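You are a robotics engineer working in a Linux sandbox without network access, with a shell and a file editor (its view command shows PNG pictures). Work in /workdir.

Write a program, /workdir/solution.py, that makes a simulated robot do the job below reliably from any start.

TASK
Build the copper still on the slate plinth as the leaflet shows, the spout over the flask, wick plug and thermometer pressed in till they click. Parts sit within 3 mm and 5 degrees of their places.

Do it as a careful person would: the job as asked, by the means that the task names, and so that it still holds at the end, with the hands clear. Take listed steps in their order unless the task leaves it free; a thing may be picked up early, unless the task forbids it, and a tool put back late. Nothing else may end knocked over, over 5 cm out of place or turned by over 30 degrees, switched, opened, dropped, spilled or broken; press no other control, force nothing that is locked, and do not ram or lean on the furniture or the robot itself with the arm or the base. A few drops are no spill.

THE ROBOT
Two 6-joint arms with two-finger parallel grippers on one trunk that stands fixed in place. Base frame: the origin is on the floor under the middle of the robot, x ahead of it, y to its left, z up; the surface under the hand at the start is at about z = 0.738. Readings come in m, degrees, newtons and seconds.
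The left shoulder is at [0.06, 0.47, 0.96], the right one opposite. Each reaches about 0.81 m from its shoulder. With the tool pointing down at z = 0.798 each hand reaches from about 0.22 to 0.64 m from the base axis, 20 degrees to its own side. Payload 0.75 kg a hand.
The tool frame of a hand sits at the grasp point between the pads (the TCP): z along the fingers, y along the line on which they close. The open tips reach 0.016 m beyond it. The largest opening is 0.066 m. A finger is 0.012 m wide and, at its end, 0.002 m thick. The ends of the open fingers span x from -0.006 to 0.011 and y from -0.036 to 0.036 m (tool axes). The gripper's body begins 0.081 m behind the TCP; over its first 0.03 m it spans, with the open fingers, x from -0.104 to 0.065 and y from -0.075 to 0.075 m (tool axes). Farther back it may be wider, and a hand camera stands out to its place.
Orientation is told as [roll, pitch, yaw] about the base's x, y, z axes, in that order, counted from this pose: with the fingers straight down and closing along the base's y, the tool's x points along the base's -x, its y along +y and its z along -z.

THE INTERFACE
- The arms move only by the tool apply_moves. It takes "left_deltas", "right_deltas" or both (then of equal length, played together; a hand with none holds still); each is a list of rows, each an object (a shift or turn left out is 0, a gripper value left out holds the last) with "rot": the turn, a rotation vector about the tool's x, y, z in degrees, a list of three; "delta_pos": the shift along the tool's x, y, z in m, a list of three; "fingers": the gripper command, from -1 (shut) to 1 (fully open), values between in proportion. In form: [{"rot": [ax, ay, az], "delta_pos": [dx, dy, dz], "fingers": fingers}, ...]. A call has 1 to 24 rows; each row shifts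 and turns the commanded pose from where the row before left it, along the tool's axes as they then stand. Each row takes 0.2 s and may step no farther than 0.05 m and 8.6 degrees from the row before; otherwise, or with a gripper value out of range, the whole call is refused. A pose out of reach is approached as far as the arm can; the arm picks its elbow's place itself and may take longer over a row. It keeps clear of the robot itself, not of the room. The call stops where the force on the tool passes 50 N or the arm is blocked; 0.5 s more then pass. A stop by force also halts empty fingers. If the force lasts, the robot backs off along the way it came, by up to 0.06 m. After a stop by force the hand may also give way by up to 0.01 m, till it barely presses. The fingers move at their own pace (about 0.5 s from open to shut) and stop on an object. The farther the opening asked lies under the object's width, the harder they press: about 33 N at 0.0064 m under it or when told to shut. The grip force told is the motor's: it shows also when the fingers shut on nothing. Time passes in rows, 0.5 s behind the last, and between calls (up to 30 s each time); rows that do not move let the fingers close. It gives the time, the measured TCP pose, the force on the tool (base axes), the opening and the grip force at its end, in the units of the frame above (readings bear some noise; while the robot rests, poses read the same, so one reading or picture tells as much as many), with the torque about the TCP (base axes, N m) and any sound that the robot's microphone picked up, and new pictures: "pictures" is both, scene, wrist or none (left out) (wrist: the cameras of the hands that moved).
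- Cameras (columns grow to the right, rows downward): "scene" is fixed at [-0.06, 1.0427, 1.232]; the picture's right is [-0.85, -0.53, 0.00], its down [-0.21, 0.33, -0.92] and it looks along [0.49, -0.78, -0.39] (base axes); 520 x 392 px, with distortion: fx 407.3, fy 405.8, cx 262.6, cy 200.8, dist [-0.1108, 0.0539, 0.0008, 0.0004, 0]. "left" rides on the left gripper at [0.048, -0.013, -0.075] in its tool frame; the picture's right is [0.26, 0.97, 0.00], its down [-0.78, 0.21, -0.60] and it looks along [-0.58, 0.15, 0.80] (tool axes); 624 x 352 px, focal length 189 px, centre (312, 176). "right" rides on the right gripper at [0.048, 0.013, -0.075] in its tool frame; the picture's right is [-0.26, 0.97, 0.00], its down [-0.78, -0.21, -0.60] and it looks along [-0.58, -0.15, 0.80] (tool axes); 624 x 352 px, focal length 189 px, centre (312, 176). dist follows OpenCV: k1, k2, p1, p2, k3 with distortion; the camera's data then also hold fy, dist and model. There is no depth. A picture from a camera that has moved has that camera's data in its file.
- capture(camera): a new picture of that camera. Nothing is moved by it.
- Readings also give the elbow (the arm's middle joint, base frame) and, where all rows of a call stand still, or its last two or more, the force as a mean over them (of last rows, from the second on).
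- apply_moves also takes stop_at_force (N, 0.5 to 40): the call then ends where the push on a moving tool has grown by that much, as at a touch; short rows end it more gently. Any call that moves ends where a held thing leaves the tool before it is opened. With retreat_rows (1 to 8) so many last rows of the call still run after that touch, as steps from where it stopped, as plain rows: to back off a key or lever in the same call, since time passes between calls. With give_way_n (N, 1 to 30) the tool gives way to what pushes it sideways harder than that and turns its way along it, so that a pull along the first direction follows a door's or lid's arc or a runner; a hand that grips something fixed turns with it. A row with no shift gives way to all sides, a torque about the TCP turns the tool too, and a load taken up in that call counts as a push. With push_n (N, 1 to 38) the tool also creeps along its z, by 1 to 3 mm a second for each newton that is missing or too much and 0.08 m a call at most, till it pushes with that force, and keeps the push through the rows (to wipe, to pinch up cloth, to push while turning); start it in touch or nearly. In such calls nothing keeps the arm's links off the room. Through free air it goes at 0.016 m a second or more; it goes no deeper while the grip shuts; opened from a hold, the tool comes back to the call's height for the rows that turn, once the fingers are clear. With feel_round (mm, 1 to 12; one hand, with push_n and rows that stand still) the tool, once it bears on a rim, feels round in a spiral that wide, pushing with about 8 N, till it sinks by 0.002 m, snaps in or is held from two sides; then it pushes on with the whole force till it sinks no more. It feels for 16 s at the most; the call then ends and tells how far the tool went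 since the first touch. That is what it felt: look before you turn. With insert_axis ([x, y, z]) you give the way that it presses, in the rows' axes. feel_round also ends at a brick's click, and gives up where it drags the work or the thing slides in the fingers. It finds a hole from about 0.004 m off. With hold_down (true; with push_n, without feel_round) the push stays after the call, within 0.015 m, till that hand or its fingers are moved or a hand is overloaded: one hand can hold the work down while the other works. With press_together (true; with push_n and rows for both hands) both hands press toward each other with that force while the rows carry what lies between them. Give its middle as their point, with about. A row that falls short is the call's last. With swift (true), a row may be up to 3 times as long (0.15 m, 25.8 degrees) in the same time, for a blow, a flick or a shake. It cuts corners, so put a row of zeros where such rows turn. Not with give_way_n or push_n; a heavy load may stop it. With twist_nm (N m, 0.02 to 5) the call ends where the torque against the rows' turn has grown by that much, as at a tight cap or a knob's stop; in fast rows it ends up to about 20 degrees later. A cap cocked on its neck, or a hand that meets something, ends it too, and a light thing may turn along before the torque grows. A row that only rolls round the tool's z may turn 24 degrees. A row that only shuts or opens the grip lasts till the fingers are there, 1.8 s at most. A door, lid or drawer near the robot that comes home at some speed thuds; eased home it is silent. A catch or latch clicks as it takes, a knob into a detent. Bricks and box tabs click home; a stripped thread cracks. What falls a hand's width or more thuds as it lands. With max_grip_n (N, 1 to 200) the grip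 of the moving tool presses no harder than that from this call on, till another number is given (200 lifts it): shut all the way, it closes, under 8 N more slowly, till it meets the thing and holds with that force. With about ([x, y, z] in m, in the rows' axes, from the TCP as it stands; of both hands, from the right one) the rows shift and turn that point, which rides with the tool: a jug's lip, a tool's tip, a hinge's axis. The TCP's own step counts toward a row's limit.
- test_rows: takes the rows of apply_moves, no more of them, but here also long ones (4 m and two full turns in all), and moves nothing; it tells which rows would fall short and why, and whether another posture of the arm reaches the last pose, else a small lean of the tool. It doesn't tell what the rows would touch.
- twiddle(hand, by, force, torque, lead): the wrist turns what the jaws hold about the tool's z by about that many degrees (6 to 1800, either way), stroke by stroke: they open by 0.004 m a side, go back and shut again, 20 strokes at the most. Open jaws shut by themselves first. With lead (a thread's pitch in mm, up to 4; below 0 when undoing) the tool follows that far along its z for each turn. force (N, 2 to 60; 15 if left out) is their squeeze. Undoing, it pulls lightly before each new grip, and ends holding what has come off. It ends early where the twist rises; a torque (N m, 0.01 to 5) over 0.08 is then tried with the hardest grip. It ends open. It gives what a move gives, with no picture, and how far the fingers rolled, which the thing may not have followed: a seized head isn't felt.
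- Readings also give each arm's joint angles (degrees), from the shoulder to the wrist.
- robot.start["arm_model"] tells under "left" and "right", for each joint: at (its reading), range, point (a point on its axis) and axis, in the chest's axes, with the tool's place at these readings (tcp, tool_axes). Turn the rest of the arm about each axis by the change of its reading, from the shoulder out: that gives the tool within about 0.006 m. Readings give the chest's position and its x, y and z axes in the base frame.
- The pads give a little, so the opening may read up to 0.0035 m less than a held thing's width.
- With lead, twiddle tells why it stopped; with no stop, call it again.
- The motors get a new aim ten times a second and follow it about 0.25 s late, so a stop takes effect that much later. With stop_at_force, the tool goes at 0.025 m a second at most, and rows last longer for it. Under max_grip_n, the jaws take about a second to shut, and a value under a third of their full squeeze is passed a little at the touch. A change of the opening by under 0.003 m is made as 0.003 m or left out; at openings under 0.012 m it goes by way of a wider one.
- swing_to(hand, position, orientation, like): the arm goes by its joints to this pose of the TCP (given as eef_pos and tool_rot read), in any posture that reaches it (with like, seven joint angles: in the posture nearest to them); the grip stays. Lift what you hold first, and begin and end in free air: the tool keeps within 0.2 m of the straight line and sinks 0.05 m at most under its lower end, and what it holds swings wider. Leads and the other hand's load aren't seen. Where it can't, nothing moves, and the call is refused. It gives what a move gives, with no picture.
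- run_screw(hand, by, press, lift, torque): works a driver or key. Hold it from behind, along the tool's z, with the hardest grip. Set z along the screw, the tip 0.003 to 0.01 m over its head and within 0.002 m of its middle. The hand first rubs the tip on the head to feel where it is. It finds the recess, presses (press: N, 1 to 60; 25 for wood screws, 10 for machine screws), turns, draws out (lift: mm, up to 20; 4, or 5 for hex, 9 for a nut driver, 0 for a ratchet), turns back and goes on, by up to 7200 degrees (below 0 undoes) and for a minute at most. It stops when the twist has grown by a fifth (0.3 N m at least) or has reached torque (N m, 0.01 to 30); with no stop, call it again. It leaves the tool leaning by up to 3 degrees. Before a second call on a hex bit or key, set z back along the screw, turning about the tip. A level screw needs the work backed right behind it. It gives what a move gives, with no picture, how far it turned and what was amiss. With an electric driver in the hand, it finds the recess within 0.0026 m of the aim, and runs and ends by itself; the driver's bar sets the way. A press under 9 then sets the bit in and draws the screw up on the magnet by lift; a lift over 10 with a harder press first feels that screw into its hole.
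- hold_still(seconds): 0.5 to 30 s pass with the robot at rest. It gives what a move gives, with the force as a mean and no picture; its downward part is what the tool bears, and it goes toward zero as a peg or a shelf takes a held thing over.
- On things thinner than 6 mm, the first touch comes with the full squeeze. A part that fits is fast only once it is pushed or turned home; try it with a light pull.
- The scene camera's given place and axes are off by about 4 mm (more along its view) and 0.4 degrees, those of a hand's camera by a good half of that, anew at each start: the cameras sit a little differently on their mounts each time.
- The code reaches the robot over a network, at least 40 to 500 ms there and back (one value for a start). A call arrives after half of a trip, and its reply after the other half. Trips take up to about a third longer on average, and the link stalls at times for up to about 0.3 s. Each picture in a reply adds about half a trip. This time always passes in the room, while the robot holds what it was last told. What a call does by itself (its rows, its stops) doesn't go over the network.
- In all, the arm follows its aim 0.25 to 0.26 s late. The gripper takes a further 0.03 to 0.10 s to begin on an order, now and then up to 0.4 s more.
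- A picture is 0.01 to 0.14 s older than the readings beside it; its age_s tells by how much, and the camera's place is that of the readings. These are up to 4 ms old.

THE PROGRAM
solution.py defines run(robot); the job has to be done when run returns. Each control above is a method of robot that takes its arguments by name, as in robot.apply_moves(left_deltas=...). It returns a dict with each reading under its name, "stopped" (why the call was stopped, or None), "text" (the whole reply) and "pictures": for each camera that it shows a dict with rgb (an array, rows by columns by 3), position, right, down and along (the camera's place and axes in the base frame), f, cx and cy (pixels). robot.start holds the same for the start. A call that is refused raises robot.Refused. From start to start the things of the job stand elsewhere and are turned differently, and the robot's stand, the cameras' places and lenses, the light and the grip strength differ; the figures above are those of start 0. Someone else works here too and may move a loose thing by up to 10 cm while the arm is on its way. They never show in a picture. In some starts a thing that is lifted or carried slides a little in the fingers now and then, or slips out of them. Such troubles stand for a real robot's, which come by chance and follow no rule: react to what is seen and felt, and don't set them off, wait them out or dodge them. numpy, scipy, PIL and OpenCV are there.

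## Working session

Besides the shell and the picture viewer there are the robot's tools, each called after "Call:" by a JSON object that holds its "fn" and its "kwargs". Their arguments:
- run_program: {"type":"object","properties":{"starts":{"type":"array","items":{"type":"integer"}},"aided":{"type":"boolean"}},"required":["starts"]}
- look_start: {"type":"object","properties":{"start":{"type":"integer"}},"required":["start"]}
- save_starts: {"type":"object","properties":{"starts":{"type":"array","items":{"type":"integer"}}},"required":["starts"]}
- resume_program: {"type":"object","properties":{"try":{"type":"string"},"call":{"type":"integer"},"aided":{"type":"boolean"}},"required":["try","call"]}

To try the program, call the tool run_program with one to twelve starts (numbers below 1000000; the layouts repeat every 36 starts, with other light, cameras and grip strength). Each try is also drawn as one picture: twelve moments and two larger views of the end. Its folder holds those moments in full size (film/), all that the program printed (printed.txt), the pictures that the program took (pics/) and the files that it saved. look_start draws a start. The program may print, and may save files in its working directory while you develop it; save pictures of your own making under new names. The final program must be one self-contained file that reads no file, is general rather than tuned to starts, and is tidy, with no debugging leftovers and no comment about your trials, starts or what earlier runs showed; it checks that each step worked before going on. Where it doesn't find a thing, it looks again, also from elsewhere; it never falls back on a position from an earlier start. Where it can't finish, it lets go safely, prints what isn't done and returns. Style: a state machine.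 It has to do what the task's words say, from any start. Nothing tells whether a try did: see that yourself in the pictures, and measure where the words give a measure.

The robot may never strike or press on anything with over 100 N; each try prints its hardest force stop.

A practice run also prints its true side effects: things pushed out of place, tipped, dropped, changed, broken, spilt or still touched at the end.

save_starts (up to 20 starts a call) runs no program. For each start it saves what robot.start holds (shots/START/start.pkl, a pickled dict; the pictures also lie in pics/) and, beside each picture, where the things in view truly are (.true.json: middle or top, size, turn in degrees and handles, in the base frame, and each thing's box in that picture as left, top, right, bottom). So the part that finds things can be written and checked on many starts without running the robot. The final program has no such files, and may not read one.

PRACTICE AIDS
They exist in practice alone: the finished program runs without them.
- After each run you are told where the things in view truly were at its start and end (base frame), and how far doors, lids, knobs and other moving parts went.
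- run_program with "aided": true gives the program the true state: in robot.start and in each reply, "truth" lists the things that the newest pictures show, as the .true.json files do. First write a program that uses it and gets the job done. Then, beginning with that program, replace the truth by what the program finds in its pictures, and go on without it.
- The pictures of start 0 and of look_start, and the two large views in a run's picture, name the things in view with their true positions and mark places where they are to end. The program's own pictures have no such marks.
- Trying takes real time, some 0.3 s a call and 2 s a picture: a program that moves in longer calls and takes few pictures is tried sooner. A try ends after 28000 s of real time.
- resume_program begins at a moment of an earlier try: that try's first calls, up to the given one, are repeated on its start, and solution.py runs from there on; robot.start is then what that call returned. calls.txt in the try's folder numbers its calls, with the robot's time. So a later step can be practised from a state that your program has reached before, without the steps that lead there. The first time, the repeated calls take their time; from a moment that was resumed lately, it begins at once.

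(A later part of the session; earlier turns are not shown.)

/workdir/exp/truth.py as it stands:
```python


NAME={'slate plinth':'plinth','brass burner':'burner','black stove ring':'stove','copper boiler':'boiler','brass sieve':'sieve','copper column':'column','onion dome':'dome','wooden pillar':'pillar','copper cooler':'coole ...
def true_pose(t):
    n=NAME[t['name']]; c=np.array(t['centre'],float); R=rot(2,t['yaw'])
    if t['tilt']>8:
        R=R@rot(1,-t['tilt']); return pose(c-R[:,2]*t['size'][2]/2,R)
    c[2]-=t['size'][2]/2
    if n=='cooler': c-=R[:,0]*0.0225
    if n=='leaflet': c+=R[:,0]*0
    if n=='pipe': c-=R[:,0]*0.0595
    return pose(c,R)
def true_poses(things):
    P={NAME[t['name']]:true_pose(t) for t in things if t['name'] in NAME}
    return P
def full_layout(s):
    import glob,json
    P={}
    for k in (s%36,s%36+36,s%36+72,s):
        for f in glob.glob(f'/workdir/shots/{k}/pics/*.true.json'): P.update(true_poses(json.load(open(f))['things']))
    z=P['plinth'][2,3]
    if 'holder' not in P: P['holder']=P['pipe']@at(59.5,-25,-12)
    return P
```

```bash
cd /workdir && cat src/i_find.py
```

```text
# ---------------------------------------------------------------- finding things

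# How far each colour in a picture (columns) speaks for each colour of a thing (rows).
AKIN = np.array([[1, 0.3, 0, 0, 0.4, -0.3], [0, 1, 0, 0, 0.5, -0.3], [0, 0, 1, 0, 0, 0],
                 [0, 0, 0, 1, 0, 0], [0, -0.3, 0, 0.6, 0.6, -0.3]], np.float32)
CELL, CORNER, CELLS = np.array([0.004, 0.004, 0.007]), np.array([0.12, -0.7]), (200, 350, 17)


def disc(count):
    """Points of a grid, so many across, that fill the unit circle."""
    points = np.stack(np.meshgrid(*[np.linspace(-1, 1, count)] * 2), -1).reshape(-1, 2)
    return points[np.linalg.norm(points, axis=1) <= 1]


def distance_to(cells):
    return distance_transform_edt(~cells) * CELL[0] if cells.any() else np.ones(cells.shape)


def hull_of(corners):
    """The cells of the table's map within the convex hull of the given ones."""
    outline = cv2.convexHull(np.round(corners[:, 1::-1]).astype(np.int32))
    return cv2.fillConvexPoly(np.zeros(CELLS[:2], np.uint8), outline, 1) > 0


def patches(cells):
    """The label of each cell's patch, and the extents and the area of each patch (m)."""
    _, labels, stats, _ = cv2.connectedComponentsWithStats(cells.astype(np.uint8))
    return labels, stats[:, 2:] * CELL[0] ** np.array([1, 1, 2])


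def tints(view):
    """Redness, blueness and lightness of each pixel."""
    r, g, b = cv2.split(np.log(cv2.GaussianBlur(view.rgb.astype(np.float32), (0, 0), 0.7) + 8))
    return cv2.merge([r - g, b - g, (r + g + b) / 3])


def table_tints(view, floor):
    uv, seen = view.project(np.stack(np.meshgrid(np.arange(0.3, 0.66, 0.015), np.arange(-0.5, 0.5, 0.015), [floor]), -1))
    return view.look_up(tints(view), uv[seen])


def table_hue(views, floor):
    """The commonest redness and blueness where one camera's views show the table."""
    hues = np.vstack([table_tints(view, floor) for view in views])[:, :2]
    alike = cdist(hues[::8], hues) < 0.04
    return np.median(hues[alike[alike.sum(1).argmax()]], axis=0)


def judge_colours(view, floor):
    """Gives the view maps of how well its pixels suit each colour, judged against the table's."""
    table = table_tints(view, floor)
    lights = table[np.linalg.norm(table[:, :2] - view.arm.hue, axis=1) < 0.06, 2]
    tint = tints(view)
    red, blue, light = cv2.split(tint - np.r_[view.arm.hue, np.median(lights if len(lights) > 20 else tint[view.clear > 3, 2])])
    grey = ramp(red, 0.36, 0.26) * ramp(blue, 0.035, 0.1)
    suits = {BROWN: ramp(red, 0.15, 0.3) * (0.4 + 0.6 * ramp(blue + red, -0.25, 0.05)),
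             BRASS: ramp(red, 0.08, 0.16) * ramp(blue + 0.8 * red, 0.25, -0.1),
             BLACK: ramp(red, 0.4, 0.3) * ramp(light - 2 * blue, -0.4, -0.7),
             GREY: grey * ramp(light, -0.5, -0.25), WHITE: grey * ramp(light, 0.1, 0.45),
             TABLE: ramp(np.hypot(red, blue), 0.12, 0.07) * ramp(light, -1.0, -0.7) * (1 - grey ** 2)}
    view.colours = np.dstack([suits[colour] for colour in sorted(suits)]).astype(np.float16)


@lru_cache
def resting_poses(name):
    """The poses in which a thing stays put on a level top, with its weight over the origin; upright first."""
    shape, keyed = SHAPES[name], name in KEYED
    points = np.vstack([shape.points, shape.creases[:, :3]])
    if keyed:
        z, a = np.linspace(-1, 1, 2000), np.arange(2000) * 2.39996
    else:
        z, a = -np.cos(np.radians(np.arange(181))), np.zeros(181)
    downs = np.c_[np.sqrt(1 - z * z) * np.cos(a), np.sqrt(1 - z * z) * np.sin(a), z]
    lowest = np.array([(points @ down).max() for down in downs])
    height = lowest - downs @ shape.weight
    stable = height <= [height[downs @ down > (0.93 if keyed else 0.995)].min() for down in downs]
    poses = [pose(lowest[k] * UP, turn_between(downs[k], -UP)) for k in np.flatnonzero(stable | (z == -1))]
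    return [shifted(T, -apply(T, shape.weight) * [1, 1, 0]) for T in poses]


def spins_of(name, rest):
    """The turns about the upright in which a resting thing looks different."""
    return np.arange(0, 360, 8 if name in KEYED else 18 if abs(rest[2, 2]) < 0.98 else 360)


def onto_ground(world, spots):
    """Sets the spots on the table, or on the plinth or the holder's board where they lie over those."""
    spots[:, 2] = world.floor
    for tray in (world.things["plinth"], world.things["holder"]):
        if tray.known:
            top = tray.shape.solids[0].high
            spots[(np.abs(apply(inv(tray.T), spots)) < top + 0.002)[:, :2].all(1), 2] += top[2]
    return spots


def nearest(views, body):
    """The views that show a body best."""
    points = apply(body.T, body.shape.points[::20])
    return sorted(views, key=lambda view: np.linalg.norm(view.camera[:3, 3] - body.middle) -
                  0.5 * view.project(points)[1].mean())[:4]


def support(body, views, others):
    """How well the views bear out the edges of a body."""
    matches = [m for m in (fit(view, body, scatter(1.5, 0.7), others) for view in views) if m]
    weights = np.sqrt([m.count for m in matches])
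    return weights @ [m.merit for m in matches] / (weights.sum() + 3)


def slide(body, views, others):
    """Slides and spins a body a little, till its edges lie on those of the views."""
    shown = [(view, edges) for view in views for edges in [Edges(view, body, others, cell=1.8)] if len(edges) >= 15]
    step, pivot, spins = np.zeros(6), apply(body.T, body.shape.weight), len(spins_of(body.name, body.T))
    shift = 0.004 + 0.13 * body.shape.radius
    for reach, blur in ((1.0, 2 + (shift > 0.012)), (0.3, 1.2)) if shown else ():
        steps = step + RANDOM.uniform(-reach, reach, (int(shift * 3e4), 6)) * [shift, shift, 0, 0, 0, (spins > 1) * 5 / spins]
        step = steps[np.argmax(sum(scan(view, edges, steps, pivot, blur) for view, edges in shown))]
    return body.at(nudged(body.T, step, pivot))


def cover(body, views, others):
    """Slides a body to where it covers most pixels of its own colours and fewest of others; small patches count more.

    Gives that balance, as a share of its bounding disc, and the body."""
    shape, scores = body.shape, []
    colours, share = np.array([solid.colour for solid in shape.solids]), np.bincount(shape.colour) / len(shape.colour)
    shifts = disc(9) @ np.eye(2, 3) * (0.004 + 0.05 * shape.radius)
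    for view in views:
        eye = view.camera[:3, 3]
        rays = unit(body.middle - eye + shape.radius * disc(41) @ turn_between(UP, body.middle - eye)[:, :2].T)
        depths = shape.depths(apply(inv(body.T), eye), rays @ body.T[:3, :3])
        on = np.isfinite(depths.min(0))
        colour, points = colours[depths.argmin(0)[on]], eye + rays[on] * depths.min(0)[on, None]
        uv, seen = view.project(points + shifts[:, None])
        votes = np.minimum((view.look_up(view.colours, uv) * AKIN[colour]).sum(-1), 1) - 0.4
        scores.append((votes * seen) @ (~hidden(eye, points, others) / share[colour] ** 0.45) / len(rays))
    return np.max(scores, 1).mean() - 0.7 * np.mean(scores), body.at(shifted(body.T, shifts[np.sum(scores, 0).argmax()]))


def orient(world, body, rests, views):
    """Of all ways in which a thing may rest at the body's place the one that the views bear out best, and how well."""
    others = world.bodies(world.things[body.name])
    spot = onto_ground(world, apply(body.T, [body.shape.weight]))[0]
    ways = [cover(body.at(pose(spot, R) @ rest), views, others) for rest in rests for R in rot(2, spins_of(body.name, rest))]
    ways = [(score, slide(way, views, others)) for score, way in sorted(ways, key=lambda way: -way[0])[:5]]
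    ways = [(score, way, support(way, views, others)) for score, way in ways]
    return max(ways, key=lambda way: way[0] * 0.1 / body.shape.radius + way[2])[1:]


@dataclass
class Find:
    """A place where a thing may be."""
    contrast: float
    body: Body
    support: float

    @property
    def merit(self):
        return self.support * math.sqrt(self.contrast)


class Finder:
    """Looks for things all over the table, in a grid of the colours that several views give the room over it."""

    def __init__(self, world, views):
        self.world, self.views, self.origin = world, views, np.r_[CORNER, world.floor]
        total, self.empty = np.zeros(CELLS + (TABLE + 2,), np.float32), np.zeros(CELLS, bool)
        for view in views:
            uv = np.stack(np.meshgrid(*map(np.arange, view.size)), -1)
            weight = np.minimum(view.rays(uv.reshape(-1, 2))[:, 2], 0).reshape(uv.shape[:2]) ** 2 * (view.clear > 3)
            layers = (np.dstack([view.colours, np.ones_like(weight)]) * weight[..., None]).astype(np.float32)
            lens = np.array([[view.f, 0, view.centre[0]], [0, view.f, view.centre[1]], [0, 0, 1]]) @ inv(view.camera)[:3]
            for level in range(CELLS[2]):
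                plane = np.c_[[0, CELL[1], 0, 0], [CELL[0], 0, 0, 0], np.r_[self.origin + level * CELL * UP, 1]]
                shown = cv2.warpPerspective(layers, lens @ plane, CELLS[1::-1], flags=cv2.INTER_LINEAR | cv2.WARP_INVERSE_MAP)
                total[:, :, level] += shown
                self.empty[:, :, level] |= shown[..., TABLE] > np.maximum(0.7 * shown[..., -1], 0.12)
        total /= total[..., -1:] + 0.1
        total *= 1 - total[..., TABLE, None]
        self.colours = total
        self.bare = cv2.medianBlur(self.empty[..., 0].astype(np.uint8), 3) > 0
        labels, sizes = patches(self.bare)
        self.top = hull_of(np.vstack([np.argwhere(labels == 1 + sizes[1:, 2].argmax()), CELLS[:2]]))

    def colours_at(self, points, colours):
        cells = np.clip(np.round((points - self.origin) / CELL).astype(np.int32), 0, np.array(CELLS) - 1)
        return self.colours[cells[..., 0], cells[..., 1], cells[..., 2], colours]

    def covered(self, margin):
        """The cells of the table within the margin of a known thing."""
        hulls = [hull_of((apply(body.T, body.shape.points) - self.origin) / CELL) for body in self.world.bodies()]
        return distance_to(np.any(hulls + [self.bare & False], axis=0)) <= margin

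    def spots(self, thing):
        """Places that have some of the thing's main colour, and how well what is round them suits it."""
        colour, size, plinth = np.bincount(thing.shape.colour).argmax(), thing.shape.radius, self.world.things["plinth"]
        main, covered = self.colours[:, :, :5, colour].max(2), self.covered(0.008)
        wide = distance_to(distance_to(self.bare | covered) > size + 0.02) < size + 0.012
        likely = (cv2.GaussianBlur(main, (0, 0), 0.4 * size / CELL[0]) > 0.04) & ~wide & (distance_to(self.top) < 0.03)
        odds = np.ones(CELLS[:2])
        if size < 0.02:
            labels, sizes = patches(self.top & ~self.bare & ~covered)
            odds[distance_to((labels > 0) & (sizes[labels, :2].max(-1) > 3 * size + 0.04)) < 0.008] = 0.45
        if colour == GREY and size < 0.05:
            odds -= 0.8 * ramp(cv2.GaussianBlur(main * ~covered, (0, 0), 0.05 / CELL[0]), 0.12, 0.35)
        stride = 1 + (size > 0.03) + (size > 0.1)
        cells = stride * np.argwhere(likely[::stride, ::stride, None])
        spots, odds = onto_ground(self.world, self.origin + cells * CELL), odds[cells[:, 0], cells[:, 1]]
        if plinth.known:
            odds[plinth.shape.distance(apply(inv(plinth.T), spots), -1.0) < 0.005] *= 0.6
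            to_any, to_last = (cdist(spots[:, :2], [body.middle[:2] for body in bodies]).min(1)
                               for bodies in (self.world.bodies() + [thing.body] * thing.found, [thing.body]))
            odds *= (1 - 0.55 * ramp(to_any, 0.16, 0.26)) * (1 - 0.3 * thing.found * ramp(to_last, 0.13, 0.2))
        return spots, odds * ramp(spots[:, 0] - PLATFORM[1, 0], 0.005, 0.02)

    def guesses(self, thing, rest, count):
        """Poses like rest at which the thing's colours are on it but not round it, with that contrast."""
        shape, (spots, odds), spins = thing.shape, self.spots(thing), spins_of(thing.name, rest)
        inner, outer = (apply(rest, shape.points + off * shape.normals) for off in (-1.5 * MM, 7 * MM + 0.08 * shape.radius))
        weight = (outer[:, 2] > 0) & (((shape.points - shape.middle) * shape.normals).sum(1) > 0)
        weight = weight / (np.bincount(shape.colour, weight)[shape.colour] + 1) ** 0.7
        k = np.searchsorted(np.cumsum(weight), (np.arange(64) + RANDOM.random(64)) / 64 * weight.sum())
        score = np.stack([(self.colours_at(spots[:, None] + inner[k] @ R.T, shape.colour[k]) -
                           self.colours_at(spots[:, None] + outer[k] @ R.T, shape.colour[k])).mean(1)
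                          for R in rot(2, spins)], 1) * odds[:, None]
        while count and score.max(initial=0) > 0.04:
            i, j = np.unravel_index(np.argmax(score), score.shape)
            contrast, body = score[i, j], thing.body.at(pose(spots[i], rot(2, spins[j])) @ rest)
            score[np.linalg.norm(spots - spots[i], axis=1) < max(0.02, 0.5 * shape.radius)] = 0
            if not any(overlap(body, other) for other in self.world.bodies(thing)):
                count -= 1
                yield contrast, body

    def finds(self, thing, rests):
        """The places where the thing may rest in one of these ways, the likeliest first."""
        others, finds = self.world.bodies(thing), []
        for rest in rests:
            for contrast, guess in self.guesses(thing, rest, 5):
                views = nearest(self.views, guess)
                body = slide(guess, views, others)
                finds.append(Find(contrast, body, support(body, views, others)))
        finds.sort(key=lambda find: -find.merit)
        finds = [find for i, find in enumerate(finds)
                 if all(np.linalg.norm(find.body.middle - better.body.middle) > 0.02 for better in finds[:i])][:3]
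        if thing.name in KEYED:
            for find in finds:
                find.body, find.support = orient(self.world, find.body, rests, nearest(self.views, find.body))
        return sorted(finds, key=lambda find: -find.merit)


def overlap(body, other):
    if other.name not in ("plinth", "holder", "pipe") and np.linalg.norm(other.middle - body.middle) < 0.025:
        return True
    return np.mean(other.shape.distance(apply(inv(other.T) @ body.T, body.shape.points[::5]), 3 * MM) < MM) > 0.3


def anchor(world, views):
    """Finds the plinth in the views of an arm whose errors are not known yet, and ties the arm to it."""
    plinth, tries = world.things["plinth"], []
    guesses = [plinth.body] if plinth.known else [
        guess.at(guess.T @ pose(rotation=R)) for _, guess in Finder(world, views).guesses(plinth, np.eye(4), 2)
        for R in rot(2, [0, 180])]
    for view in views:
        with world.recall(view) as arm:
            for guess in guesses:
                if view.project(apply(guess.T, guess.shape.points[::20]))[1].mean() > 0.45:
                    match = fit(view, guess, world.doubt(plinth, arm.camera, guess.middle) + scatter(12, 0.2, 1, 4))
                    tries += [(match.merit * min(match.count / 300, 1) ** 0.5, view, guess, match)] if match else []
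    merit, best, guess, match = max(tries, key=lambda each: each[0], default=(0, None, None, None))
    if merit < 0.38:
        return False
    if not plinth.known:
        world.put(plinth, guess.T, scatter(40, 0.02, 0.1, 20))
    with world.recall(best) as arm:
        world.tie(plinth, arm.camera, match.body.T, guess.middle, match.covariance + scatter(3, 1))
    world.review(sorted(views, key=lambda view: np.linalg.norm(view.q - best.q)))
    return True


class Ground:
    """Where the table is open, and how far any point is from the clutter that stands on the rest of it."""

    def __init__(self, finder):
        clear = (finder.bare | finder.covered(0.025)) & finder.top
        self.origin, self.room = finder.origin, distance_to(~clear)
        labels, sizes = patches(cv2.morphologyEx((finder.top & ~clear).astype(np.uint8), cv2.MORPH_OPEN, np.ones((4, 4), np.uint8)))
        clutter = (labels > 0) & (sizes[labels, 2] > 0.002)
        tall = distance_to(distance_to(finder.empty[..., -1] | ~clutter) > 0.04) < 0.06
        rows = np.arange(CELLS[0])[:, None]
        depth = (rows - np.maximum.accumulate(rows * ~clutter)) * CELL[0]
        self.height = clutter * np.minimum(0.03 + 1.8 * depth, np.where(tall, 0.28, 0.105))
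        self.height[:, -2:] = 0.2
        self.gaps = distance_transform_edt(self.height[::2, ::2, None] <= np.arange(48) * 2 * CELL[0]) * 2 * CELL[0]

    def room_at(self, points):
        """How far the open table reaches round each point."""
        return self.room[tuple(np.clip(np.round((points - self.origin) / CELL), 0, np.array(CELLS) - 1).astype(int).T[:2])]

    def distance(self, points):
        cells = np.round((points - self.origin) / (2 * CELL[0]))
        return self.gaps[tuple(np.clip(cells, 0, np.array(self.gaps.shape) - 1).astype(int).T)] - CELL[0]
```

```bash
cd /workdir && cat src/j_job.py
```

```text
# ---------------------------------------------------------------- the job

# Where the left hand takes pictures of the table (x, y, lean); the right hand's places are their mirror images.
SURVEY = [(0.26, 0.44, 0), (0.40, 0.42, 0), (0.53, 0.40, 10), (0.53, 0.20, 15), (0.50, 0.03, 28), (0.38, 0.02, 12),
          (0.39, 0.20, 0), (0.27, 0.04, 6), (0.26, 0.17, 0), (0.26, 0.30, 0)]
PLAINEST_FIRST = ["plinth", "boiler", "cooler", "coil", "pillar", "dome", "column", "burner", "holder", "pipe", "sieve",
                  "stove", "flask", "thermometer", "wick"]
ATTEMPTS = 10       # with one part
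TROUBLES = 15       # in the whole job


def next_try(misses):
    """The offset (mm) at which a part most likely goes into its seat, after it bore on the rim at the misses."""
    spots = np.stack(np.meshgrid(*[np.linspace(-4, 4, 21)] * 2), -1).reshape(-1, 2)
    chance = np.exp(-0.5 * (spots ** 2).sum(1) / 1.1 ** 2) + 0.01
    for miss in misses:
        chance *= 1 - 0.85 * np.exp(-0.5 * ((spots - miss) ** 2).sum(1) / 0.9 ** 2)
    return spots[np.argmax(np.exp(-0.5 * cdist(spots, spots) ** 2 / 0.9 ** 2) @ chance)]


class Job:
    """The state machine. Each state is a method that gives the next one."""

    def __init__(self, robot):
        self.world = World(robot)
        self.step = self.leg = self.spin = self.lead = self.home = None
        self.views, self.inspected, self.anchored, self.surveys = [], [], [], 0
        self.eyes, self.misses, self.unsure = [], [], False
        self.attempts, self.troubles, self.fumbles, self.pushes = dict.fromkeys(SHAPES, 0), 0, 0, 0

    def run(self):
        """Goes through the states and tells what is left undone."""
        state, things = self.begin, self.world.things
        while state and self.troubles < 2 * TROUBLES:
            try:
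                state = state()
            except (Trouble, ValueError, self.world.robot.Refused) as trouble:
                print("trouble:", trouble)
                state = self.recover
        missing = [step.name for step in STEPS if not (things[step.name].built and things[step.name].known)]
        print("Not in place: " + ", ".join(missing) if missing else "The still is built.")

    @property
    def part(self):
        return self.world.things[self.step.name]

    # Getting about.

    def space(self, arm, *partner_at):
        world = self.world
        return Space(world, arm, arm.opening, world.bodies(arm.load), arm.load, [world.other(arm).angles, *partner_at])

    def go(self, arm, angles):
        """Takes the arm to the joint angles. Where it is hemmed in, the other arm makes room, or less clearance has to do."""
        other = self.world.other(arm)
        for care in (1.0, 0.3):
            if self.go_to_any(self.space(arm), [angles], care):
                return
            if not other.load and self.go_to_any(self.space(other), [REST], care) and self.go_to_any(self.space(arm), [angles], care):
                return
        raise Trouble(f"the {arm.hand} arm finds no free way")

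    def park(self, arm):
        if np.abs(arm.angles - REST).max() > 8:
            self.go(arm, REST)

    def go_to_any(self, space, choices, care=1.0):
        """Takes the arm to the first of the joint angles to which there is a way; False if there is none."""
        for q in islice(choices, 12):
            route = space.route(q, care)
            if route is not None:
                space.arm.travel(route)
                return True
        return False

    def watch(self, space, point, slant, others):
        """Takes the arm to where its camera shows the point; False if there is no such place."""
        screens = [b for b in space.bodies if b.shape.distance(apply(inv(b.T), point[None]), 1.0)[0] > 0.035]

        def shows(eye):
            aside = unit(np.cross(UP, point - eye)) * 0.015
            return (not hidden(eye, point + np.array([-aside, 0 * aside, aside]), screens).any() and
                    (cdist(np.linspace(eye, point, 20)[:17], space.partner[:, :3]) - space.partner[:, 3]).min() > 0.004)

        return self.go_to_any(space, (q for q, eye in islice(viewpoints(space, point, slant, others), 150) if shows(eye)))

    # The states that find things.

    def begin(self):
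        """Measures the cameras' mounts and takes the arms to rest."""
        for arm in self.world.arms:
            arm.grip(WIDEST)
            measured = self.world.measure_mount(arm)
            self.park(arm)
            if not measured:
                self.world.measure_mount(arm)
        return self.survey

    def survey(self):
        """Takes pictures from all over the table; after a search in vain, with the hands turned another way."""
        world, swivel = self.world, (15, 80, -50)[self.surveys % 3]
        self.views, self.inspected, self.surveys, self.unsure = [], [], self.surveys + 1, False
        for arm, side in zip(world.arms, (1, -1)):
            self.park(world.other(arm))
            arm.grip(WIDEST)
            for x, y, lean in SURVEY:
                spot, space = np.array([x, side * y, world.floor + 0.225]), self.space(arm)
                away = heading(spot - arm.shoulder)
                T = pose(spot, rot(2, away) @ rot(1, 180 - lean) @ rot(2, away + side * swivel))
                choices = arm.solve_near(np.array([shifted(T, rise * UP) for rise in (0, 0.06, 0.12)]), REST)
                if self.go_to_any(space, (q for q in choices if np.isfinite(q).all() and space.gaps(q[None]).min() >= FAR)):
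                    self.views.append(world.picture(arm))
            self.park(arm)
        return self.calibrate

    def calibrate(self):
        """Ties each arm to the plinth, which tells how far it is off its readings."""
        world = self.world
        for arm in world.arms[::-1] * 2:
            views = [view for view in self.views if view.arm is arm]
            if arm not in self.anchored:
                arm.hue = table_hue(views, world.floor)
            for view in views:
                judge_colours(view, world.floor)
            if arm not in self.anchored and anchor(world, views):
                self.anchored.append(arm)
        return self.review if len(self.anchored) == 2 else self.survey if self.surveys < 6 else self.finish

    def review(self):
        """Forgets the things that the pictures don't show where they were, unless they are built in."""
        doubted = self.world.review(self.views)
        built = [thing for thing in self.world.things.values() if thing.built and thing.known and thing not in doubted]
        for thing in doubted:
            thing.known = thing.built and any(np.linalg.norm((other.T - thing.T)[:2, 3]) < 0.006 and
                                              (ORDER[other.name] > ORDER[thing.name] or thing.shape.radius < 0.035)
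                                              for other in built)
        return self.search

    def homes(self, thing):
        """The poses that a thing has when it sits in another, each with that other."""
        things = self.world.things
        homes = [(seat_pose(self.world, step), things[step.base]) for step in STEPS
                 if step.name == thing.name and self.attempts[step.name]]
        if thing.name == "pipe":
            homes.append((things["holder"].T @ PIPE_IN_HOLDER, things["holder"]))
        return [(T, base) for T, base in homes if base.known]

    def was_inspected(self, body):
        return any(np.linalg.norm(body.middle - spot) < 0.025 for spot in self.inspected)

    def locate(self, finder, thing):
        """Takes in where the thing is, if the views show that for sure; else gives the finds worth a closer look."""
        world, leads = self.world, []
        for T, base in self.homes(thing):
            body = thing.body.at(T)
            views = nearest(self.views, body)
            found = world.stray(body, views) or body
            if support(found, views, world.bodies(thing)) > (0.33 if found is body else 0.4):
                world.put(thing, found.T, scatter(1, 0.7), base)
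                return []
            leads.append(Find(1.0, body, 0.2))
        rests, finds = resting_poses(thing.name), []
        for ways in (rests,) if thing.shape.radius < 0.025 else (rests[:1], rests[1:] * (self.surveys > 1 or thing.moved)):
            finds = sorted(finds + finder.finds(thing, ways), key=lambda find: -find.merit)
            for find in finds:
                close = self.was_inspected(find.body)
                if close:
                    find.body, find.support = orient(world, find.body, ways or rests[:1], nearest(self.views, find.body))
                rivals = [other.merit for other in finds if np.linalg.norm(other.body.middle - find.body.middle) > 0.02]
                plain = upright(find.body.T) and thing.name != "wick" and find.merit > 1.3 * max(rivals, default=0)
                if (close or plain) and (find.support > 0.41 or find.merit > (0.175 if close else 0.215)):
                    world.put(thing, find.body.T, scatter(3, 0.1, 0.2, 3) if upright(find.body.T) else scatter(2, 3, 0.7, 6))
                    thing.built = False
                    return []
        return [find for find in leads + finds if find.merit > 0.07 and not self.was_inspected(find.body)]

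    def search(self):
        """Looks in the pictures for all things whose place is not known."""
        world, leads = self.world, []
        missing = [world.things[name] for name in PLAINEST_FIRST if not world.things[name].known]
        finder = Finder(world, self.views)
        for thing in missing:
            leads += self.locate(finder, thing)
        if any(thing.known for thing in missing):
            world.review(self.views)
            return self.search
        world.ground = Ground(finder)
        if leads and len(self.inspected) < 5:
            self.lead = max(leads, key=lambda find: find.merit * find.body.shape.radius ** 0.3).body
            return self.inspect
        self.views = []
        return self.choose

    def inspect(self):
        """Takes close pictures of a place where a thing may be."""
        world, spot, eyes = self.world, self.lead.middle, []
        arm = min(world.arms, key=lambda each: np.linalg.norm(each.shoulder - spot))
        self.inspected.append(spot)
        self.park(world.other(arm))
        space = self.space(arm)
        space.floor += max(thing.shape.high[2] for thing in world.things.values() if not thing.known)
        while len(eyes) < 3 and self.watch(space, spot, 62, eyes):
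            self.views.append(world.look(arm)[0])
            judge_colours(self.views[-1], world.floor)
            eyes.append(arm.camera.T[:3, 3])
        return self.search

    # The states that build.

    def choose(self):
        """Picks the next step of the leaflet and plans the next move for it."""
        world, things = self.world, self.world.things
        self.leg, self.eyes = None, []
        self.step = next((step for step in STEPS if not (things[step.name].built and things[step.name].known)), None)
        if self.step is None or self.attempts[self.step.name] >= ATTEMPTS or self.troubles >= TROUBLES:
            return self.finish
        if self.unsure or not (self.part.known and things["plinth"].known):
            return self.survey if self.surveys < 4 else self.finish
        self.fumbles = self.pushes = 0
        for arm in world.arms:
            arm.snapped = False
        aside, height, lean = self.misplacement()
        if self.step.clicks and aside < 3.2 and height < self.step.depth - 1.5 and lean < 14:
            return self.push_home
        self.leg = self.preparation() or plan(world, self.step)
        self.step, self.surveys = self.leg.step, 0
        self.attempts[self.step.name] += 1
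        return self.approach

    def preparation(self):
        """A move that has to come before the step: the empty plinth comes nearer, or a part goes out of the way."""
        world, plinth = self.world, self.world.things["plinth"]
        if self.attempts["plinth"] < ATTEMPTS and not any(thing.known and thing.parent is plinth for thing in world.things.values()):
            leg = plan_tow(world, world.table.T @ self.home if plinth.moved else plinth.T)
            if leg:
                return leg
        for later in in_the_way(world, self.step):
            if self.attempts[later.name] < 3:
                with suppress(Trouble):
                    return plan(world, later, aside=True)
        return None

    def see_part(self, arm, slack=None):
        """Looks at the part, which may have moved within the slack."""
        if not self.world.look(arm, {self.part: slack})[1].get(self.part):
            raise Trouble(f"the {self.part.name} is not where it was")

    def misplacement(self):
        """How far the part is off its seat: aside and in height (mm), and by lean or turn (degrees)."""
        T, seat = self.part.T, seat_pose(self.world, self.step)
        off = (T - seat)[:3, 3] / MM
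        return math.hypot(*off[:2]), abs(off[2]), max(angle_between(T[:3, k], seat[:3, k]) for k in (2, 0)[:1 + self.step.keyed])

    def approach(self):
        """Goes over the part and sees that it is still there."""
        world, part, arm = self.world, self.part, self.leg.arm
        self.park(world.other(arm))
        arm.grip(open_for(self.step))
        planned, self.eyes = part.body.middle, [arm]
        self.go(arm, arm.reach(shifted(part.T @ self.leg.grip, pick_rise(self.step, part.T) * UP), self.leg.pick))
        self.see_part(arm, scatter(8, 1, 0.3, 10))
        if np.linalg.norm(part.body.middle - planned) > 0.008:
            return self.choose
        return self.tow if part.name == "plinth" else self.grasp

    def shut(self):
        arm = self.leg.arm
        arm.grip(0.0)
        if not -5.5 < arm.opening / MM - self.step.width < 2.5:
            raise Trouble(f"the fingers missed the {self.step.name}")

    def tow(self):
        """Takes the plinth by a ring and slides it nearer."""
        world, step, plinth, arm = self.world, self.step, self.part, self.leg.arm
        self.home, plinth.moved = self.home if plinth.moved else plinth.local, True
        arm.line(shifted(plinth.T @ self.leg.grip, 0.008 * UP))
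        self.see_part(arm)
        arm.settle(shifted(plinth.T @ self.leg.grip, 0.004 * UP), pad_point(step), 1.0)
        arm.sink(pad_point(step), 0.012)
        arm.relax()
        self.shut()
        start, end, lag = arm.T, self.target() @ inv(plinth.T) @ arm.T, np.zeros(3)
        for share in (0.25, 0.5, 0.75, 0.95, 1.0):
            hold, goal = inv(arm.T) @ plinth.T, blend(start, end, share)
            arm.line(shifted(goal, lag), pace=0.15, learn=False)
            lag = np.clip(lag + (goal - arm.T)[:3, 3] * [1, 1, 0], -0.022, 0.022)
            T = arm.T @ hold
            world.put(plinth, pose(np.r_[T[:2, 3], world.floor], rot(2, heading(T[:3, 0]))), scatter(3, 0.02, 0.1, 2.5))
            self.see_part(arm, scatter(8, 0, 0, 6))
        arm.relax()
        arm.grip(open_for(step))
        world.loosen(plinth, scatter(1, 0, 0, 1))
        arm.line(shifted(arm.T, 0.04 * UP), pace=0.3)
        self.see_part(arm, scatter(8, 0, 0, 6))
        return self.choose

    def grasp(self):
        """Brings the open fingers down round the part and shuts them."""
        world, step, part, arm = self.world, self.step, self.part, self.leg.arm
        pad, near = pad_point(step), (pick_rise(step, part.T) - 0.016) * UP
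        arm.line(shifted(part.T @ self.leg.grip, near))
        self.see_part(arm)
        arm.settle(shifted(part.T @ self.leg.grip, near), pad, 0.8, 2.0, 1.2)
        part.moved = True
        arm.line(shifted(part.T @ self.leg.grip, 0.002 * UP), pace=0.3)
        arm.settle(part.T @ self.leg.grip, pad, 1.0, 0.9, 1.0)
        self.shut()
        world.take(arm, part)
        if not step.endwise:
            world.square(arm, pad)
        return self.lift

    def lift(self):
        """Lifts the part and sees how it sits in the fingers."""
        arm, rise = self.leg.arm, seat_rise if self.misplacement()[0] < 10 else pick_rise
        arm.line(shifted(arm.T, rise(self.step, self.part.T) * UP))
        self.world.look(arm)
        return self.carry

    def target(self):
        leg = self.leg
        return seat_pose(self.world, self.step) if leg.final else leg.onto.T @ leg.goal

    def goal(self, gap=0.0, aside=(0, 0)):
        """The tool's pose that holds the part so many mm over and beside its target."""
        return shifted(self.target() @ self.spin @ inv(self.part.local), np.r_[aside, gap] * MM)

    def carry(self):
        """Takes the part over its target."""
        world, step, leg, arm = self.world, self.step, self.leg, self.leg.arm
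        rise = (pick_rise if leg.onto is world.table else seat_rise)(step, self.target())
        self.spin, leg.place = plan_carry(world, step, arm, self.target(), rise)
        self.go(arm, arm.reach(self.goal(rise / MM), leg.place))
        world.look(arm)
        return self.set_down if leg.onto is world.table else self.align

    def feet(self):
        """The points of the held part that have to meet its seat, in the tool frame."""
        return apply(self.part.local, PIPE_FEET if self.step.name == "pipe" else np.zeros((1, 3)))

    def foot(self):
        return self.feet().mean(0)

    def offset(self):
        """Where the feet of the held part are, from their goal (mm); the highest one tells the height."""
        offsets = (apply(self.leg.arm.T, self.feet()) - apply(self.goal(), self.feet())) / MM
        return np.r_[offsets.mean(0)[:2], offsets[:, 2].max()]

    def look_with_all(self, touched=False):
        """Looks with each camera that is on the work. What the part is to go on has to be there, but may give way to a touch."""
        world, onto, feet = self.world, self.leg.onto, apply(self.leg.arm.T, self.feet())
        root = world.things["plinth"] if self.leg.final else onto
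        for thing in world.things.values():
            if touched and thing.built and abs(flat(feet - thing.T[:3, 3])).min() < 0.01:
                world.loosen(thing, scatter(0.5, 0.1))
        seen = [world.look(eye, {root: scatter(6, 0, 0, 5)})[1] for eye in self.eyes]
        told = [each.get(thing) for each in seen for thing in [onto] + [root] * touched]
        if False in told and True not in told:
            raise Trouble(f"the {onto.name} is not where it was")

    def align(self):
        """Brings the part down close to its seat, with both cameras on it."""
        world, step, arm = self.world, self.step, self.leg.arm
        helper = world.other(arm)
        rim = apply(self.goal(step.depth + 3), self.foot())
        self.eyes, self.misses = [arm], []
        helper.grip(WIDEST)
        if self.watch(self.space(helper, self.leg.place), rim, 25, [arm.camera.T[:3, 3]]):
            self.eyes.append(helper)
            world.look(helper)
        for gap in [step.depth + step.over + 9] + [step.depth + 9] * (step.over > 10):
            arm.line(self.goal(gap), pace=0.3)
            arm.settle(self.goal(gap), self.foot(), 1.2, 2.5)
            self.look_with_all()
        return self.insert

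    def hover(self, gap, level, aside, across, **options):
        """Holds the part at that gap so that the shoulder alone will take it to aside at that level (all mm)."""
        arm = self.leg.arm
        slope = arm.slope(self.foot())
        arm.settle(self.goal(gap, aside + slope * (gap - level)), self.foot(), across, 1.6,
                   0.35 if self.step.name == "pipe" else 0.8, slope, **options)

    def sink_to(self, gap):
        return self.leg.arm.sink(self.foot(), (self.offset()[2] - gap) * MM)

    def insert(self):
        """Lines the part up just over its seat and takes it past the rim."""
        step, arm = self.step, self.leg.arm
        aside = next_try(self.misses)
        arm.line(self.goal(step.depth + 7, aside + 7 * arm.slope(self.foot())), pace=0.2)
        arm.follow([arm.angles + [0, 0.3, 0, 0, 0, 0]], pace=0.2)
        self.look_with_all()
        self.hover(step.depth + 4, step.depth, aside, 0.45)
        if self.sink_to(-5 if step.clicks else step.depth - 3) and step.clicks:
            return self.press
        return self.lower if self.offset()[2] < step.depth - 3 else self.retry

    def retry(self):
        """The part bore on the rim: lifts it for a try a little to the side."""
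        step = self.step
        self.misses.append(self.offset()[:2])
        self.leg.arm.line(self.goal(max(self.offset()[2], step.depth) + 9), pace=0.3)
        if len(self.misses) > 9:
            raise Trouble(f"the {step.name} does not go in")
        self.look_with_all(touched=True)
        return self.insert

    def lower(self):
        """Lowers the part in its seat, using its play to keep the whole build true to the leaflet."""
        world, step, arm = self.world, self.step, self.leg.arm

        def aside():
            off = (drawn_place(world, step) - self.target())[:2, 3] / MM * self.leg.final
            return off * min(1.0, 1.1 / (np.linalg.norm(off) + 1e-9))

        while self.offset()[2] > 7:
            gap = self.offset()[2]
            arm.line(self.goal(max(gap - 9, 3.5), aside()), pace=0.15, learn=False)
            if self.offset()[2] > gap - 1.5 and self.sink_to(gap - 3):
                return self.retry
        self.look_with_all(touched=True)
        if self.offset()[2] > 8.5:
            return self.retry
        arm.settle(self.goal(1.3, aside()), self.foot(), 0.35, 1.0, 0.7, tries=9, learn=False)
        self.sink_to(2.2)
        return self.release if self.offset()[2] < min(0.55 * step.depth, 5) else self.retry

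    def snapped(self):
        return self.step.clicks and any(arm.snapped for arm in self.world.arms)

    def bear_down(self, arm, point, anchor):
        """Presses harder and harder at a point (in the tool frame), under the anchor pose; tells the force before each push."""
        for _ in range(20):
            if arm.bearing() > 40 or np.linalg.norm((arm.T - anchor)[:2, 3]) > 0.007:
                break
            yield arm.bearing()
            arm.push(3.5 if arm.bearing() > 13 or not arm.load else 2.5, apply(arm.T, point), anchor)

    def press(self):
        """Presses the held plug into its hole, no harder than the grip on it bears."""
        world, step, arm = self.world, self.step, self.leg.arm
        for force in self.bear_down(arm, self.foot(), self.goal(step.depth, next_try(self.misses))):
            gap = self.offset()[2]
            if self.snapped() or gap < 0 or force > step.bears[int(gap < step.caught)]:
                break
        if self.snapped():
            return self.release
        felt = self.offset()[2]
        world.loosen(self.part, sliding(arm, 1.0, 0.5, 0.2, 1.5))
        self.look_with_all(touched=True)
        if (felt + self.offset()[2]) / 2 < step.caught + 0.4:
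            return self.release
        arm.relax()
        return self.retry

    def push_home(self):
        """Presses a plug from above with the finger tips, till it has clicked and sits flat."""
        world, step, part = self.world, self.step, self.part
        self.attempts[step.name] += 1
        self.pushes += 1
        arm, q = plan_push(world, step)
        R = forward(arm.shoulder, q)[:3, :3]
        tip = FINGER_TIP[0] + (FINGER_TIP[1] - FINGER_TIP[0]) * ramp(R[2, 0], 0.12, -0.12)

        def over(gap):
            return pose(apply(part.T, step.head * MM * UP) + gap * MM * UP - R @ tip, R)

        self.eyes = [arm]
        self.park(world.other(arm))
        self.go(arm, arm.reach(over(25), q))
        self.see_part(arm)
        arm.grip(PUSHING_OPENING)
        arm.line(over(12), pace=0.3)
        arm.settle(over(11), tip, 0.7, 2.0, 1.5)
        arm.line(over(3), pace=0.2)
        arm.settle(over(2.5), tip, 0.8, 1.5, 1.5, learn=False)
        arm.sink(tip, 0.012)
        after = 0
        for force in self.bear_down(arm, tip, over(0)):
            after += self.snapped()
            if after > 3 and force > 22:
                break
        arm.relax()
        arm.line(over(25), pace=0.3)
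        arm.grip(open_for(step))
        world.loosen(part, scatter(0.2, 0.2, 2.5))
        return self.check

    def set_down(self):
        """Puts the part on the table, to grip it anew."""
        arm = self.leg.arm
        arm.line(self.goal(7), pace=0.3)
        self.hover(4.5, 0, np.zeros(2), 2.0)
        if not self.sink_to(-8):
            raise Trouble(f"nothing bears the {self.step.name}")
        self.eyes = [arm]
        return self.release

    def release(self):
        """Lets go and draws the fingers up."""
        world, step, part, arm = self.world, self.step, self.part, self.leg.arm
        arm.relax()
        arm.grip(open_for(step))
        world.leave(arm, self.leg.onto)
        world.loosen(part, scatter(0.6, 1.5, 2.0, 0.5))
        if part.parent is world.table:
            world.lay(part)
        if self.leg.final:
            seat = seat_pose(world, step)
            square = pose(seat[:3, 3], turn_between(part.T[:3, 2], seat[:3, 2]) @ part.T[:3, :3])
            world.tie(part, part.parent, square, seat[:3, 3], scatter(0.2, 0.4, 2.5, 100) if step.clicks else scatter(1.2, 0.1, 0.2, 100))
        arm.line(shifted(arm.T, pick_rise(step, part.T) * UP), pace=0.3)
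        return self.check

    def check(self):
        """Sees that the part sits as it should."""
        world, step, part = self.world, self.step, self.part
        looks = [world.look(eye) for eye in self.eyes]
        moved = world.stray(part.body, [view for view, _ in looks])
        if moved:
            world.put(part, moved.T, scatter(2.5, 1.5), part.parent)
            looks = [world.look(eye) for eye in self.eyes]
            if part.parent is world.table:
                world.lay(part)
        if not any(seen.get(part) for _, seen in looks) and not self.snapped():
            raise Trouble(f"the {part.name} has not stayed where it was put")
        aside, height, lean = self.misplacement()
        true_enough = np.linalg.norm((part.T - drawn_place(world, step))[:2, 3]) < 2.2 * MM or self.attempts[step.name] >= 3
        part.built = self.snapped() if step.clicks else max(aside, height) < 2.8 and lean < 3.5 and true_enough
        pushes = 3 if lean > 3.5 else step.name == "wick"       # the wick can click in askew by too little to be seen
        return self.push_home if self.snapped() and self.pushes < pushes else self.choose

    # The states after a mishap, and the last one.

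    def recover(self):
        """Frees the hands, to look where things are now."""
        world = self.world
        self.troubles, self.fumbles, self.unsure = self.troubles + 1, self.fumbles + 1, True
        for arm in world.arms:
            if arm.load and abs(arm.opening / MM - self.step.width) < 6 and self.fumbles < 4 and not self.is_down():
                return self.put_aside
        for arm in self.eyes:
            with suppress(Trouble):
                self.let_go(arm)
        if self.eyes and self.snapped():
            world.put(self.part, seat_pose(world, self.step), scatter(0.3, 0.5), world.things[self.step.base])
            self.part.built = True
        elif self.eyes:
            self.part.known = self.part.built
        self.leg, self.eyes = None, []
        return self.survey if self.troubles < TROUBLES and self.surveys < 3 else self.finish

    def is_down(self):
        """Whether the held part is in its seat or on the table, where it can be let go."""
        aside, height, _ = self.misplacement()
        return self.snapped() or self.part.body.bottom < self.world.floor + 0.006 or aside < 5 and height < min(self.step.depth - 2, 10)

    def let_go(self, arm):
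        """Opens the fingers, with whatever they hold let down on what is under it, and draws them up."""
        if arm.load:
            self.world.leave(arm, self.world.table)
            with suppress(Trouble):
                arm.relax()
                if arm.opening > 2 * MM and not self.is_down():
                    arm.sink(np.zeros(3), self.part.body.bottom - self.world.floor)
        arm.grip(max(arm.opening, open_for(self.step)))
        if self.space(arm).gaps(arm.angles[None]).min() < 0.02:
            arm.line(shifted(arm.T, pick_rise(self.step, self.part.T) * UP), pace=0.3)

    def put_aside(self):
        """Chooses a free spot for the held part, to begin with it afresh."""
        world, step, leg = self.world, self.step, self.leg
        self.eyes = [leg.arm]
        with suppress(Trouble):
            self.park(world.other(leg.arm))
        for rest, onto in rests(world, STEPS[ORDER[step.name]]):
            if leg.final or np.linalg.norm(rest - self.target()) > 0.02:
                with suppress(Trouble):
                    plan_carry(world, step, leg.arm, rest, pick_rise(step, rest))
                    leg.goal, leg.onto = inv(onto.T) @ rest, onto
                    aside, height, _ = self.misplacement()
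                    return self.lift if aside < 10 and height < step.depth + step.over else self.carry
        raise Trouble(f"there is no free spot for the {step.name}")

    def finish(self):
        """Takes the hands clear."""
        for arm in self.world.arms * 2:
            with suppress(Trouble):
                self.park(arm)
        return None


def run(robot):
    Job(robot).run()
```

```bash
cd /workdir && cat rv.py ck.py dev.py build.py; ls runs | tail -20; ls runs/036_start94 runs/036_start94/*/ | head -60
```

```text
# replay of the surveys of a dev run
from ov import *
class Rob:
    def __init__(s,k): s.start=pickle.load(open(f'/workdir/shots/{k%36}/start.pkl','rb'))
World.shoot=lambda s,arm:([s.drift(a) for a in s.arms],s.robot.pic)[1]
def raw_views(run,which=0):
    if os.path.exists(f'/workdir/runs/{run}/survey.pkl'): return pickle.load(open(f'/workdir/runs/{run}/survey.pkl','rb'))['views']
    L=[pickle.load(open(f,'rb')) for f in sorted(glob.glob(f'/workdir/runs/{run}/sv/*.pkl'))]; G=[[]]
    for l in L:
        if G[-1] and G[-1][-1]['hand']=='right' and l['hand']=='left': G.append([])
        G[-1].append(l)
    return G[which]
def replay(run,which=0):
    k=int(run.split('start')[1]); R=Rob(k); J=Job(R); W=J.world; seen=set()
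    for v in raw_views(run,which):
        for a,q,o in zip(W.arms,v['q'],v['opening']): a.q=q; a.opening=o; a.correct(0)
        arm=W.arms[v['hand']=='right']; R.pic=pic(v)
        if arm.hand not in seen: seen.add(arm.hand); W.measure_mount(arm)
        J.views.append(W.picture(arm))
    J.surveys=1; J.P=full_layout(k); J.raw={NAME[n]:t for s in (k%36,) for n,t in layout(s).items() if n in NAME}
    for v in raw_views(run,which):
        if v['truth']: J.P.update(true_poses(v['truth'])); J.raw.update({NAME[t['name']]:t for t in v['truth'] if t['name'] in NAME})
    return J
def mid(J,n): return apply(J.world.things['plinth'].T@inv(J.P['plinth']),J.raw[n]['centre'])
def solve(J):
    s=J.calibrate
    while s.__name__ in('calibrate','review','search'): V=J.views; s=s()
    J.views=V; return s.__name__
def cached(run):
    J=replay(run); W=J.world; f=f'/workdir/cache/{run}.pkl'
    if os.path.exists(f):
        P,cams,tab=pickle.load(open(f,'rb')); W.table.local=tab
        for v,c in zip(J.views,cams): v.camera=c
        for n,T in P.items(): W.put(W.things[n],T,scatter(1,1))
        for a in W.arms: a.hue=table_hue([v for v in J.views if v.arm is a],W.floor)
        for v in J.views: judge_colours(v,W.floor)
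    else:
        solve(J); pickle.dump(({n:t.T for n,t in W.things.items() if t.known},[v.camera for v in J.views],W.table.T),open(f,'wb'))
    return J
RUNS=[f'017_start{k}' for k in (38,39,41,42,43,46,52,53,55,57,60,67)]+[f'018_start{k}' for k in (0,5,9,12)]
if __name__=='__main__':
    ims=[]
    for a in sys.argv[1:]:
        run,n=a.split(':'); J=cached(run); m=mid(J,n); b=Body(n,SHAPES[n],pose(m-SHAPES[n].middle)); h=50 if n=='flask' else 33
        for v in nearest(J.views,b):
            ims.append(label(crop(v,m,h,200//h//2,gamma=.9),run[4:])); rgb=v.rgb
            v.rgb=(v.colours[...,[WHITE,TABLE,GREY]]*255).astype(np.uint8); ims.append(crop(v,m,h,200//h//2,gamma=1)); v.rgb=rgb
    mont(ims,8,'v/o.png')
from ov import *
import types
class U(pickle.Unpickler):
    def find_class(s,m,n): return globals()[n] if n in('Job','World','Arm','Thing','Step','Leg','Ground','Body','Shape','Lathe','Block') else super().find_class(m,n)
def ck(run,n,name='*'):
    f=sorted(glob.glob(f'/workdir/runs/{run}/ck/ck_{n}_{name}.pkl'))[0]; J,name,truth,g=U(open(f,'rb')).load()
    for k,t in J.world.things.items(): t.shape=SHAPES[k]; t.found=getattr(t,"found",t.known)
    for a in J.world.arms: a.shunned=getattr(a,"shunned",[]); a.adrift=getattr(a,"adrift",False); a.rounding=getattr(a,"rounding",np.eye(4))
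    J.world.ground=g and U(open(os.path.join(os.path.dirname(f),os.path.basename(g)),'rb')).load(); J.truth=truth
    return J
ST={s.name:s for s in STEPS}
def gmap(W):
    G=W.ground; im=np.dstack([G.room*0,np.minimum(G.room*4000,120),G.height*850]).astype(np.uint8)
    for b in W.bodies():
        c=np.round((apply(b.T,b.shape.points)-G.origin)/CELL).astype(int); im[c[:,0],c[:,1]]=255,200,200
    return im[::-1,::-1].copy()
if __name__=='__main__':
    mont([label(gmap(ck(*a.split(':')).world),a) for a in sys.argv[1:]],3,'v/o.png',1.4)
# loads the program's pieces for offline work
import os; os.environ.setdefault('OMP_NUM_THREADS','1'); os.environ.setdefault('OPENBLAS_NUM_THREADS','1')
import pickle,json,glob,time,sys
for f in sorted(glob.glob('/workdir/src/[a-z]_*.py')): exec(compile(open(f).read(),f,'exec'))
exec(open('/workdir/exp/truth.py').read())
from mont import mont
from lay import layout
np.set_printoptions(precision=2,suppress=True,linewidth=170)
import sys,glob
src=''.join(open(f).read() for f in sorted(glob.glob('/workdir/src/[a-z]_*.py')))
if sys.argv[1]!='final':
    src+=open('/workdir/exp/truth.py').read()+open('/workdir/exp/devrun.py').read().replace('#DEVOPTS','\n'.join(sys.argv[2:]))
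open('/workdir/solution.py','w').write(src)
029_start93
030_start104
030_start80
030_start88
030_start91
030_start93
031_start104
031_start80
031_start81
031_start86
031_start93
032_start93
033_start93
034_start93
035_start93
036_start87
036_start90
036_start92
036_start94
036_start95
runs/036_start94:
calls.txt
ck
dev.txt
film
film.png
log.pkl
looks
pics
printed.txt
solution.py
sv

runs/036_start94/ck/:
ck_0_begin.pkl
ck_110_lower.pkl
ck_121_release.pkl
ck_124_check.pkl
ck_126_choose.pkl
ck_126_survey.pkl
ck_172_calibrate.pkl
ck_172_choose.pkl
ck_172_review.pkl
ck_172_search.pkl
ck_172_survey.pkl
ck_216_calibrate.pkl
ck_216_inspect.pkl
ck_216_review.pkl
ck_216_search.pkl
ck_218_inspect.pkl
ck_218_search.pkl
ck_226_choose.pkl
ck_226_search.pkl
ck_226_survey.pkl
ck_271_calibrate.pkl
ck_271_inspect.pkl
ck_271_review.pkl
ck_271_search.pkl
ck_278_choose.pkl
ck_278_search.pkl
ck_278_survey.pkl
ck_325_calibrate.pkl
ck_325_inspect.pkl
ck_325_review.pkl
ck_325_search.pkl
ck_332_choose.pkl
ck_332_finish.pkl
ck_332_search.pkl
ck_52_calibrate.pkl
ck_52_inspect.pkl
ck_52_review.pkl
ck_52_search.pkl
ck_60_inspect.pkl
ck_60_search.pkl
ck_68_approach.pkl
ck_68_choose.pkl
ck_68_search.pkl
ck_72_grasp.pkl
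ck_81_lift.pkl
ck_83_carry.pkl
```

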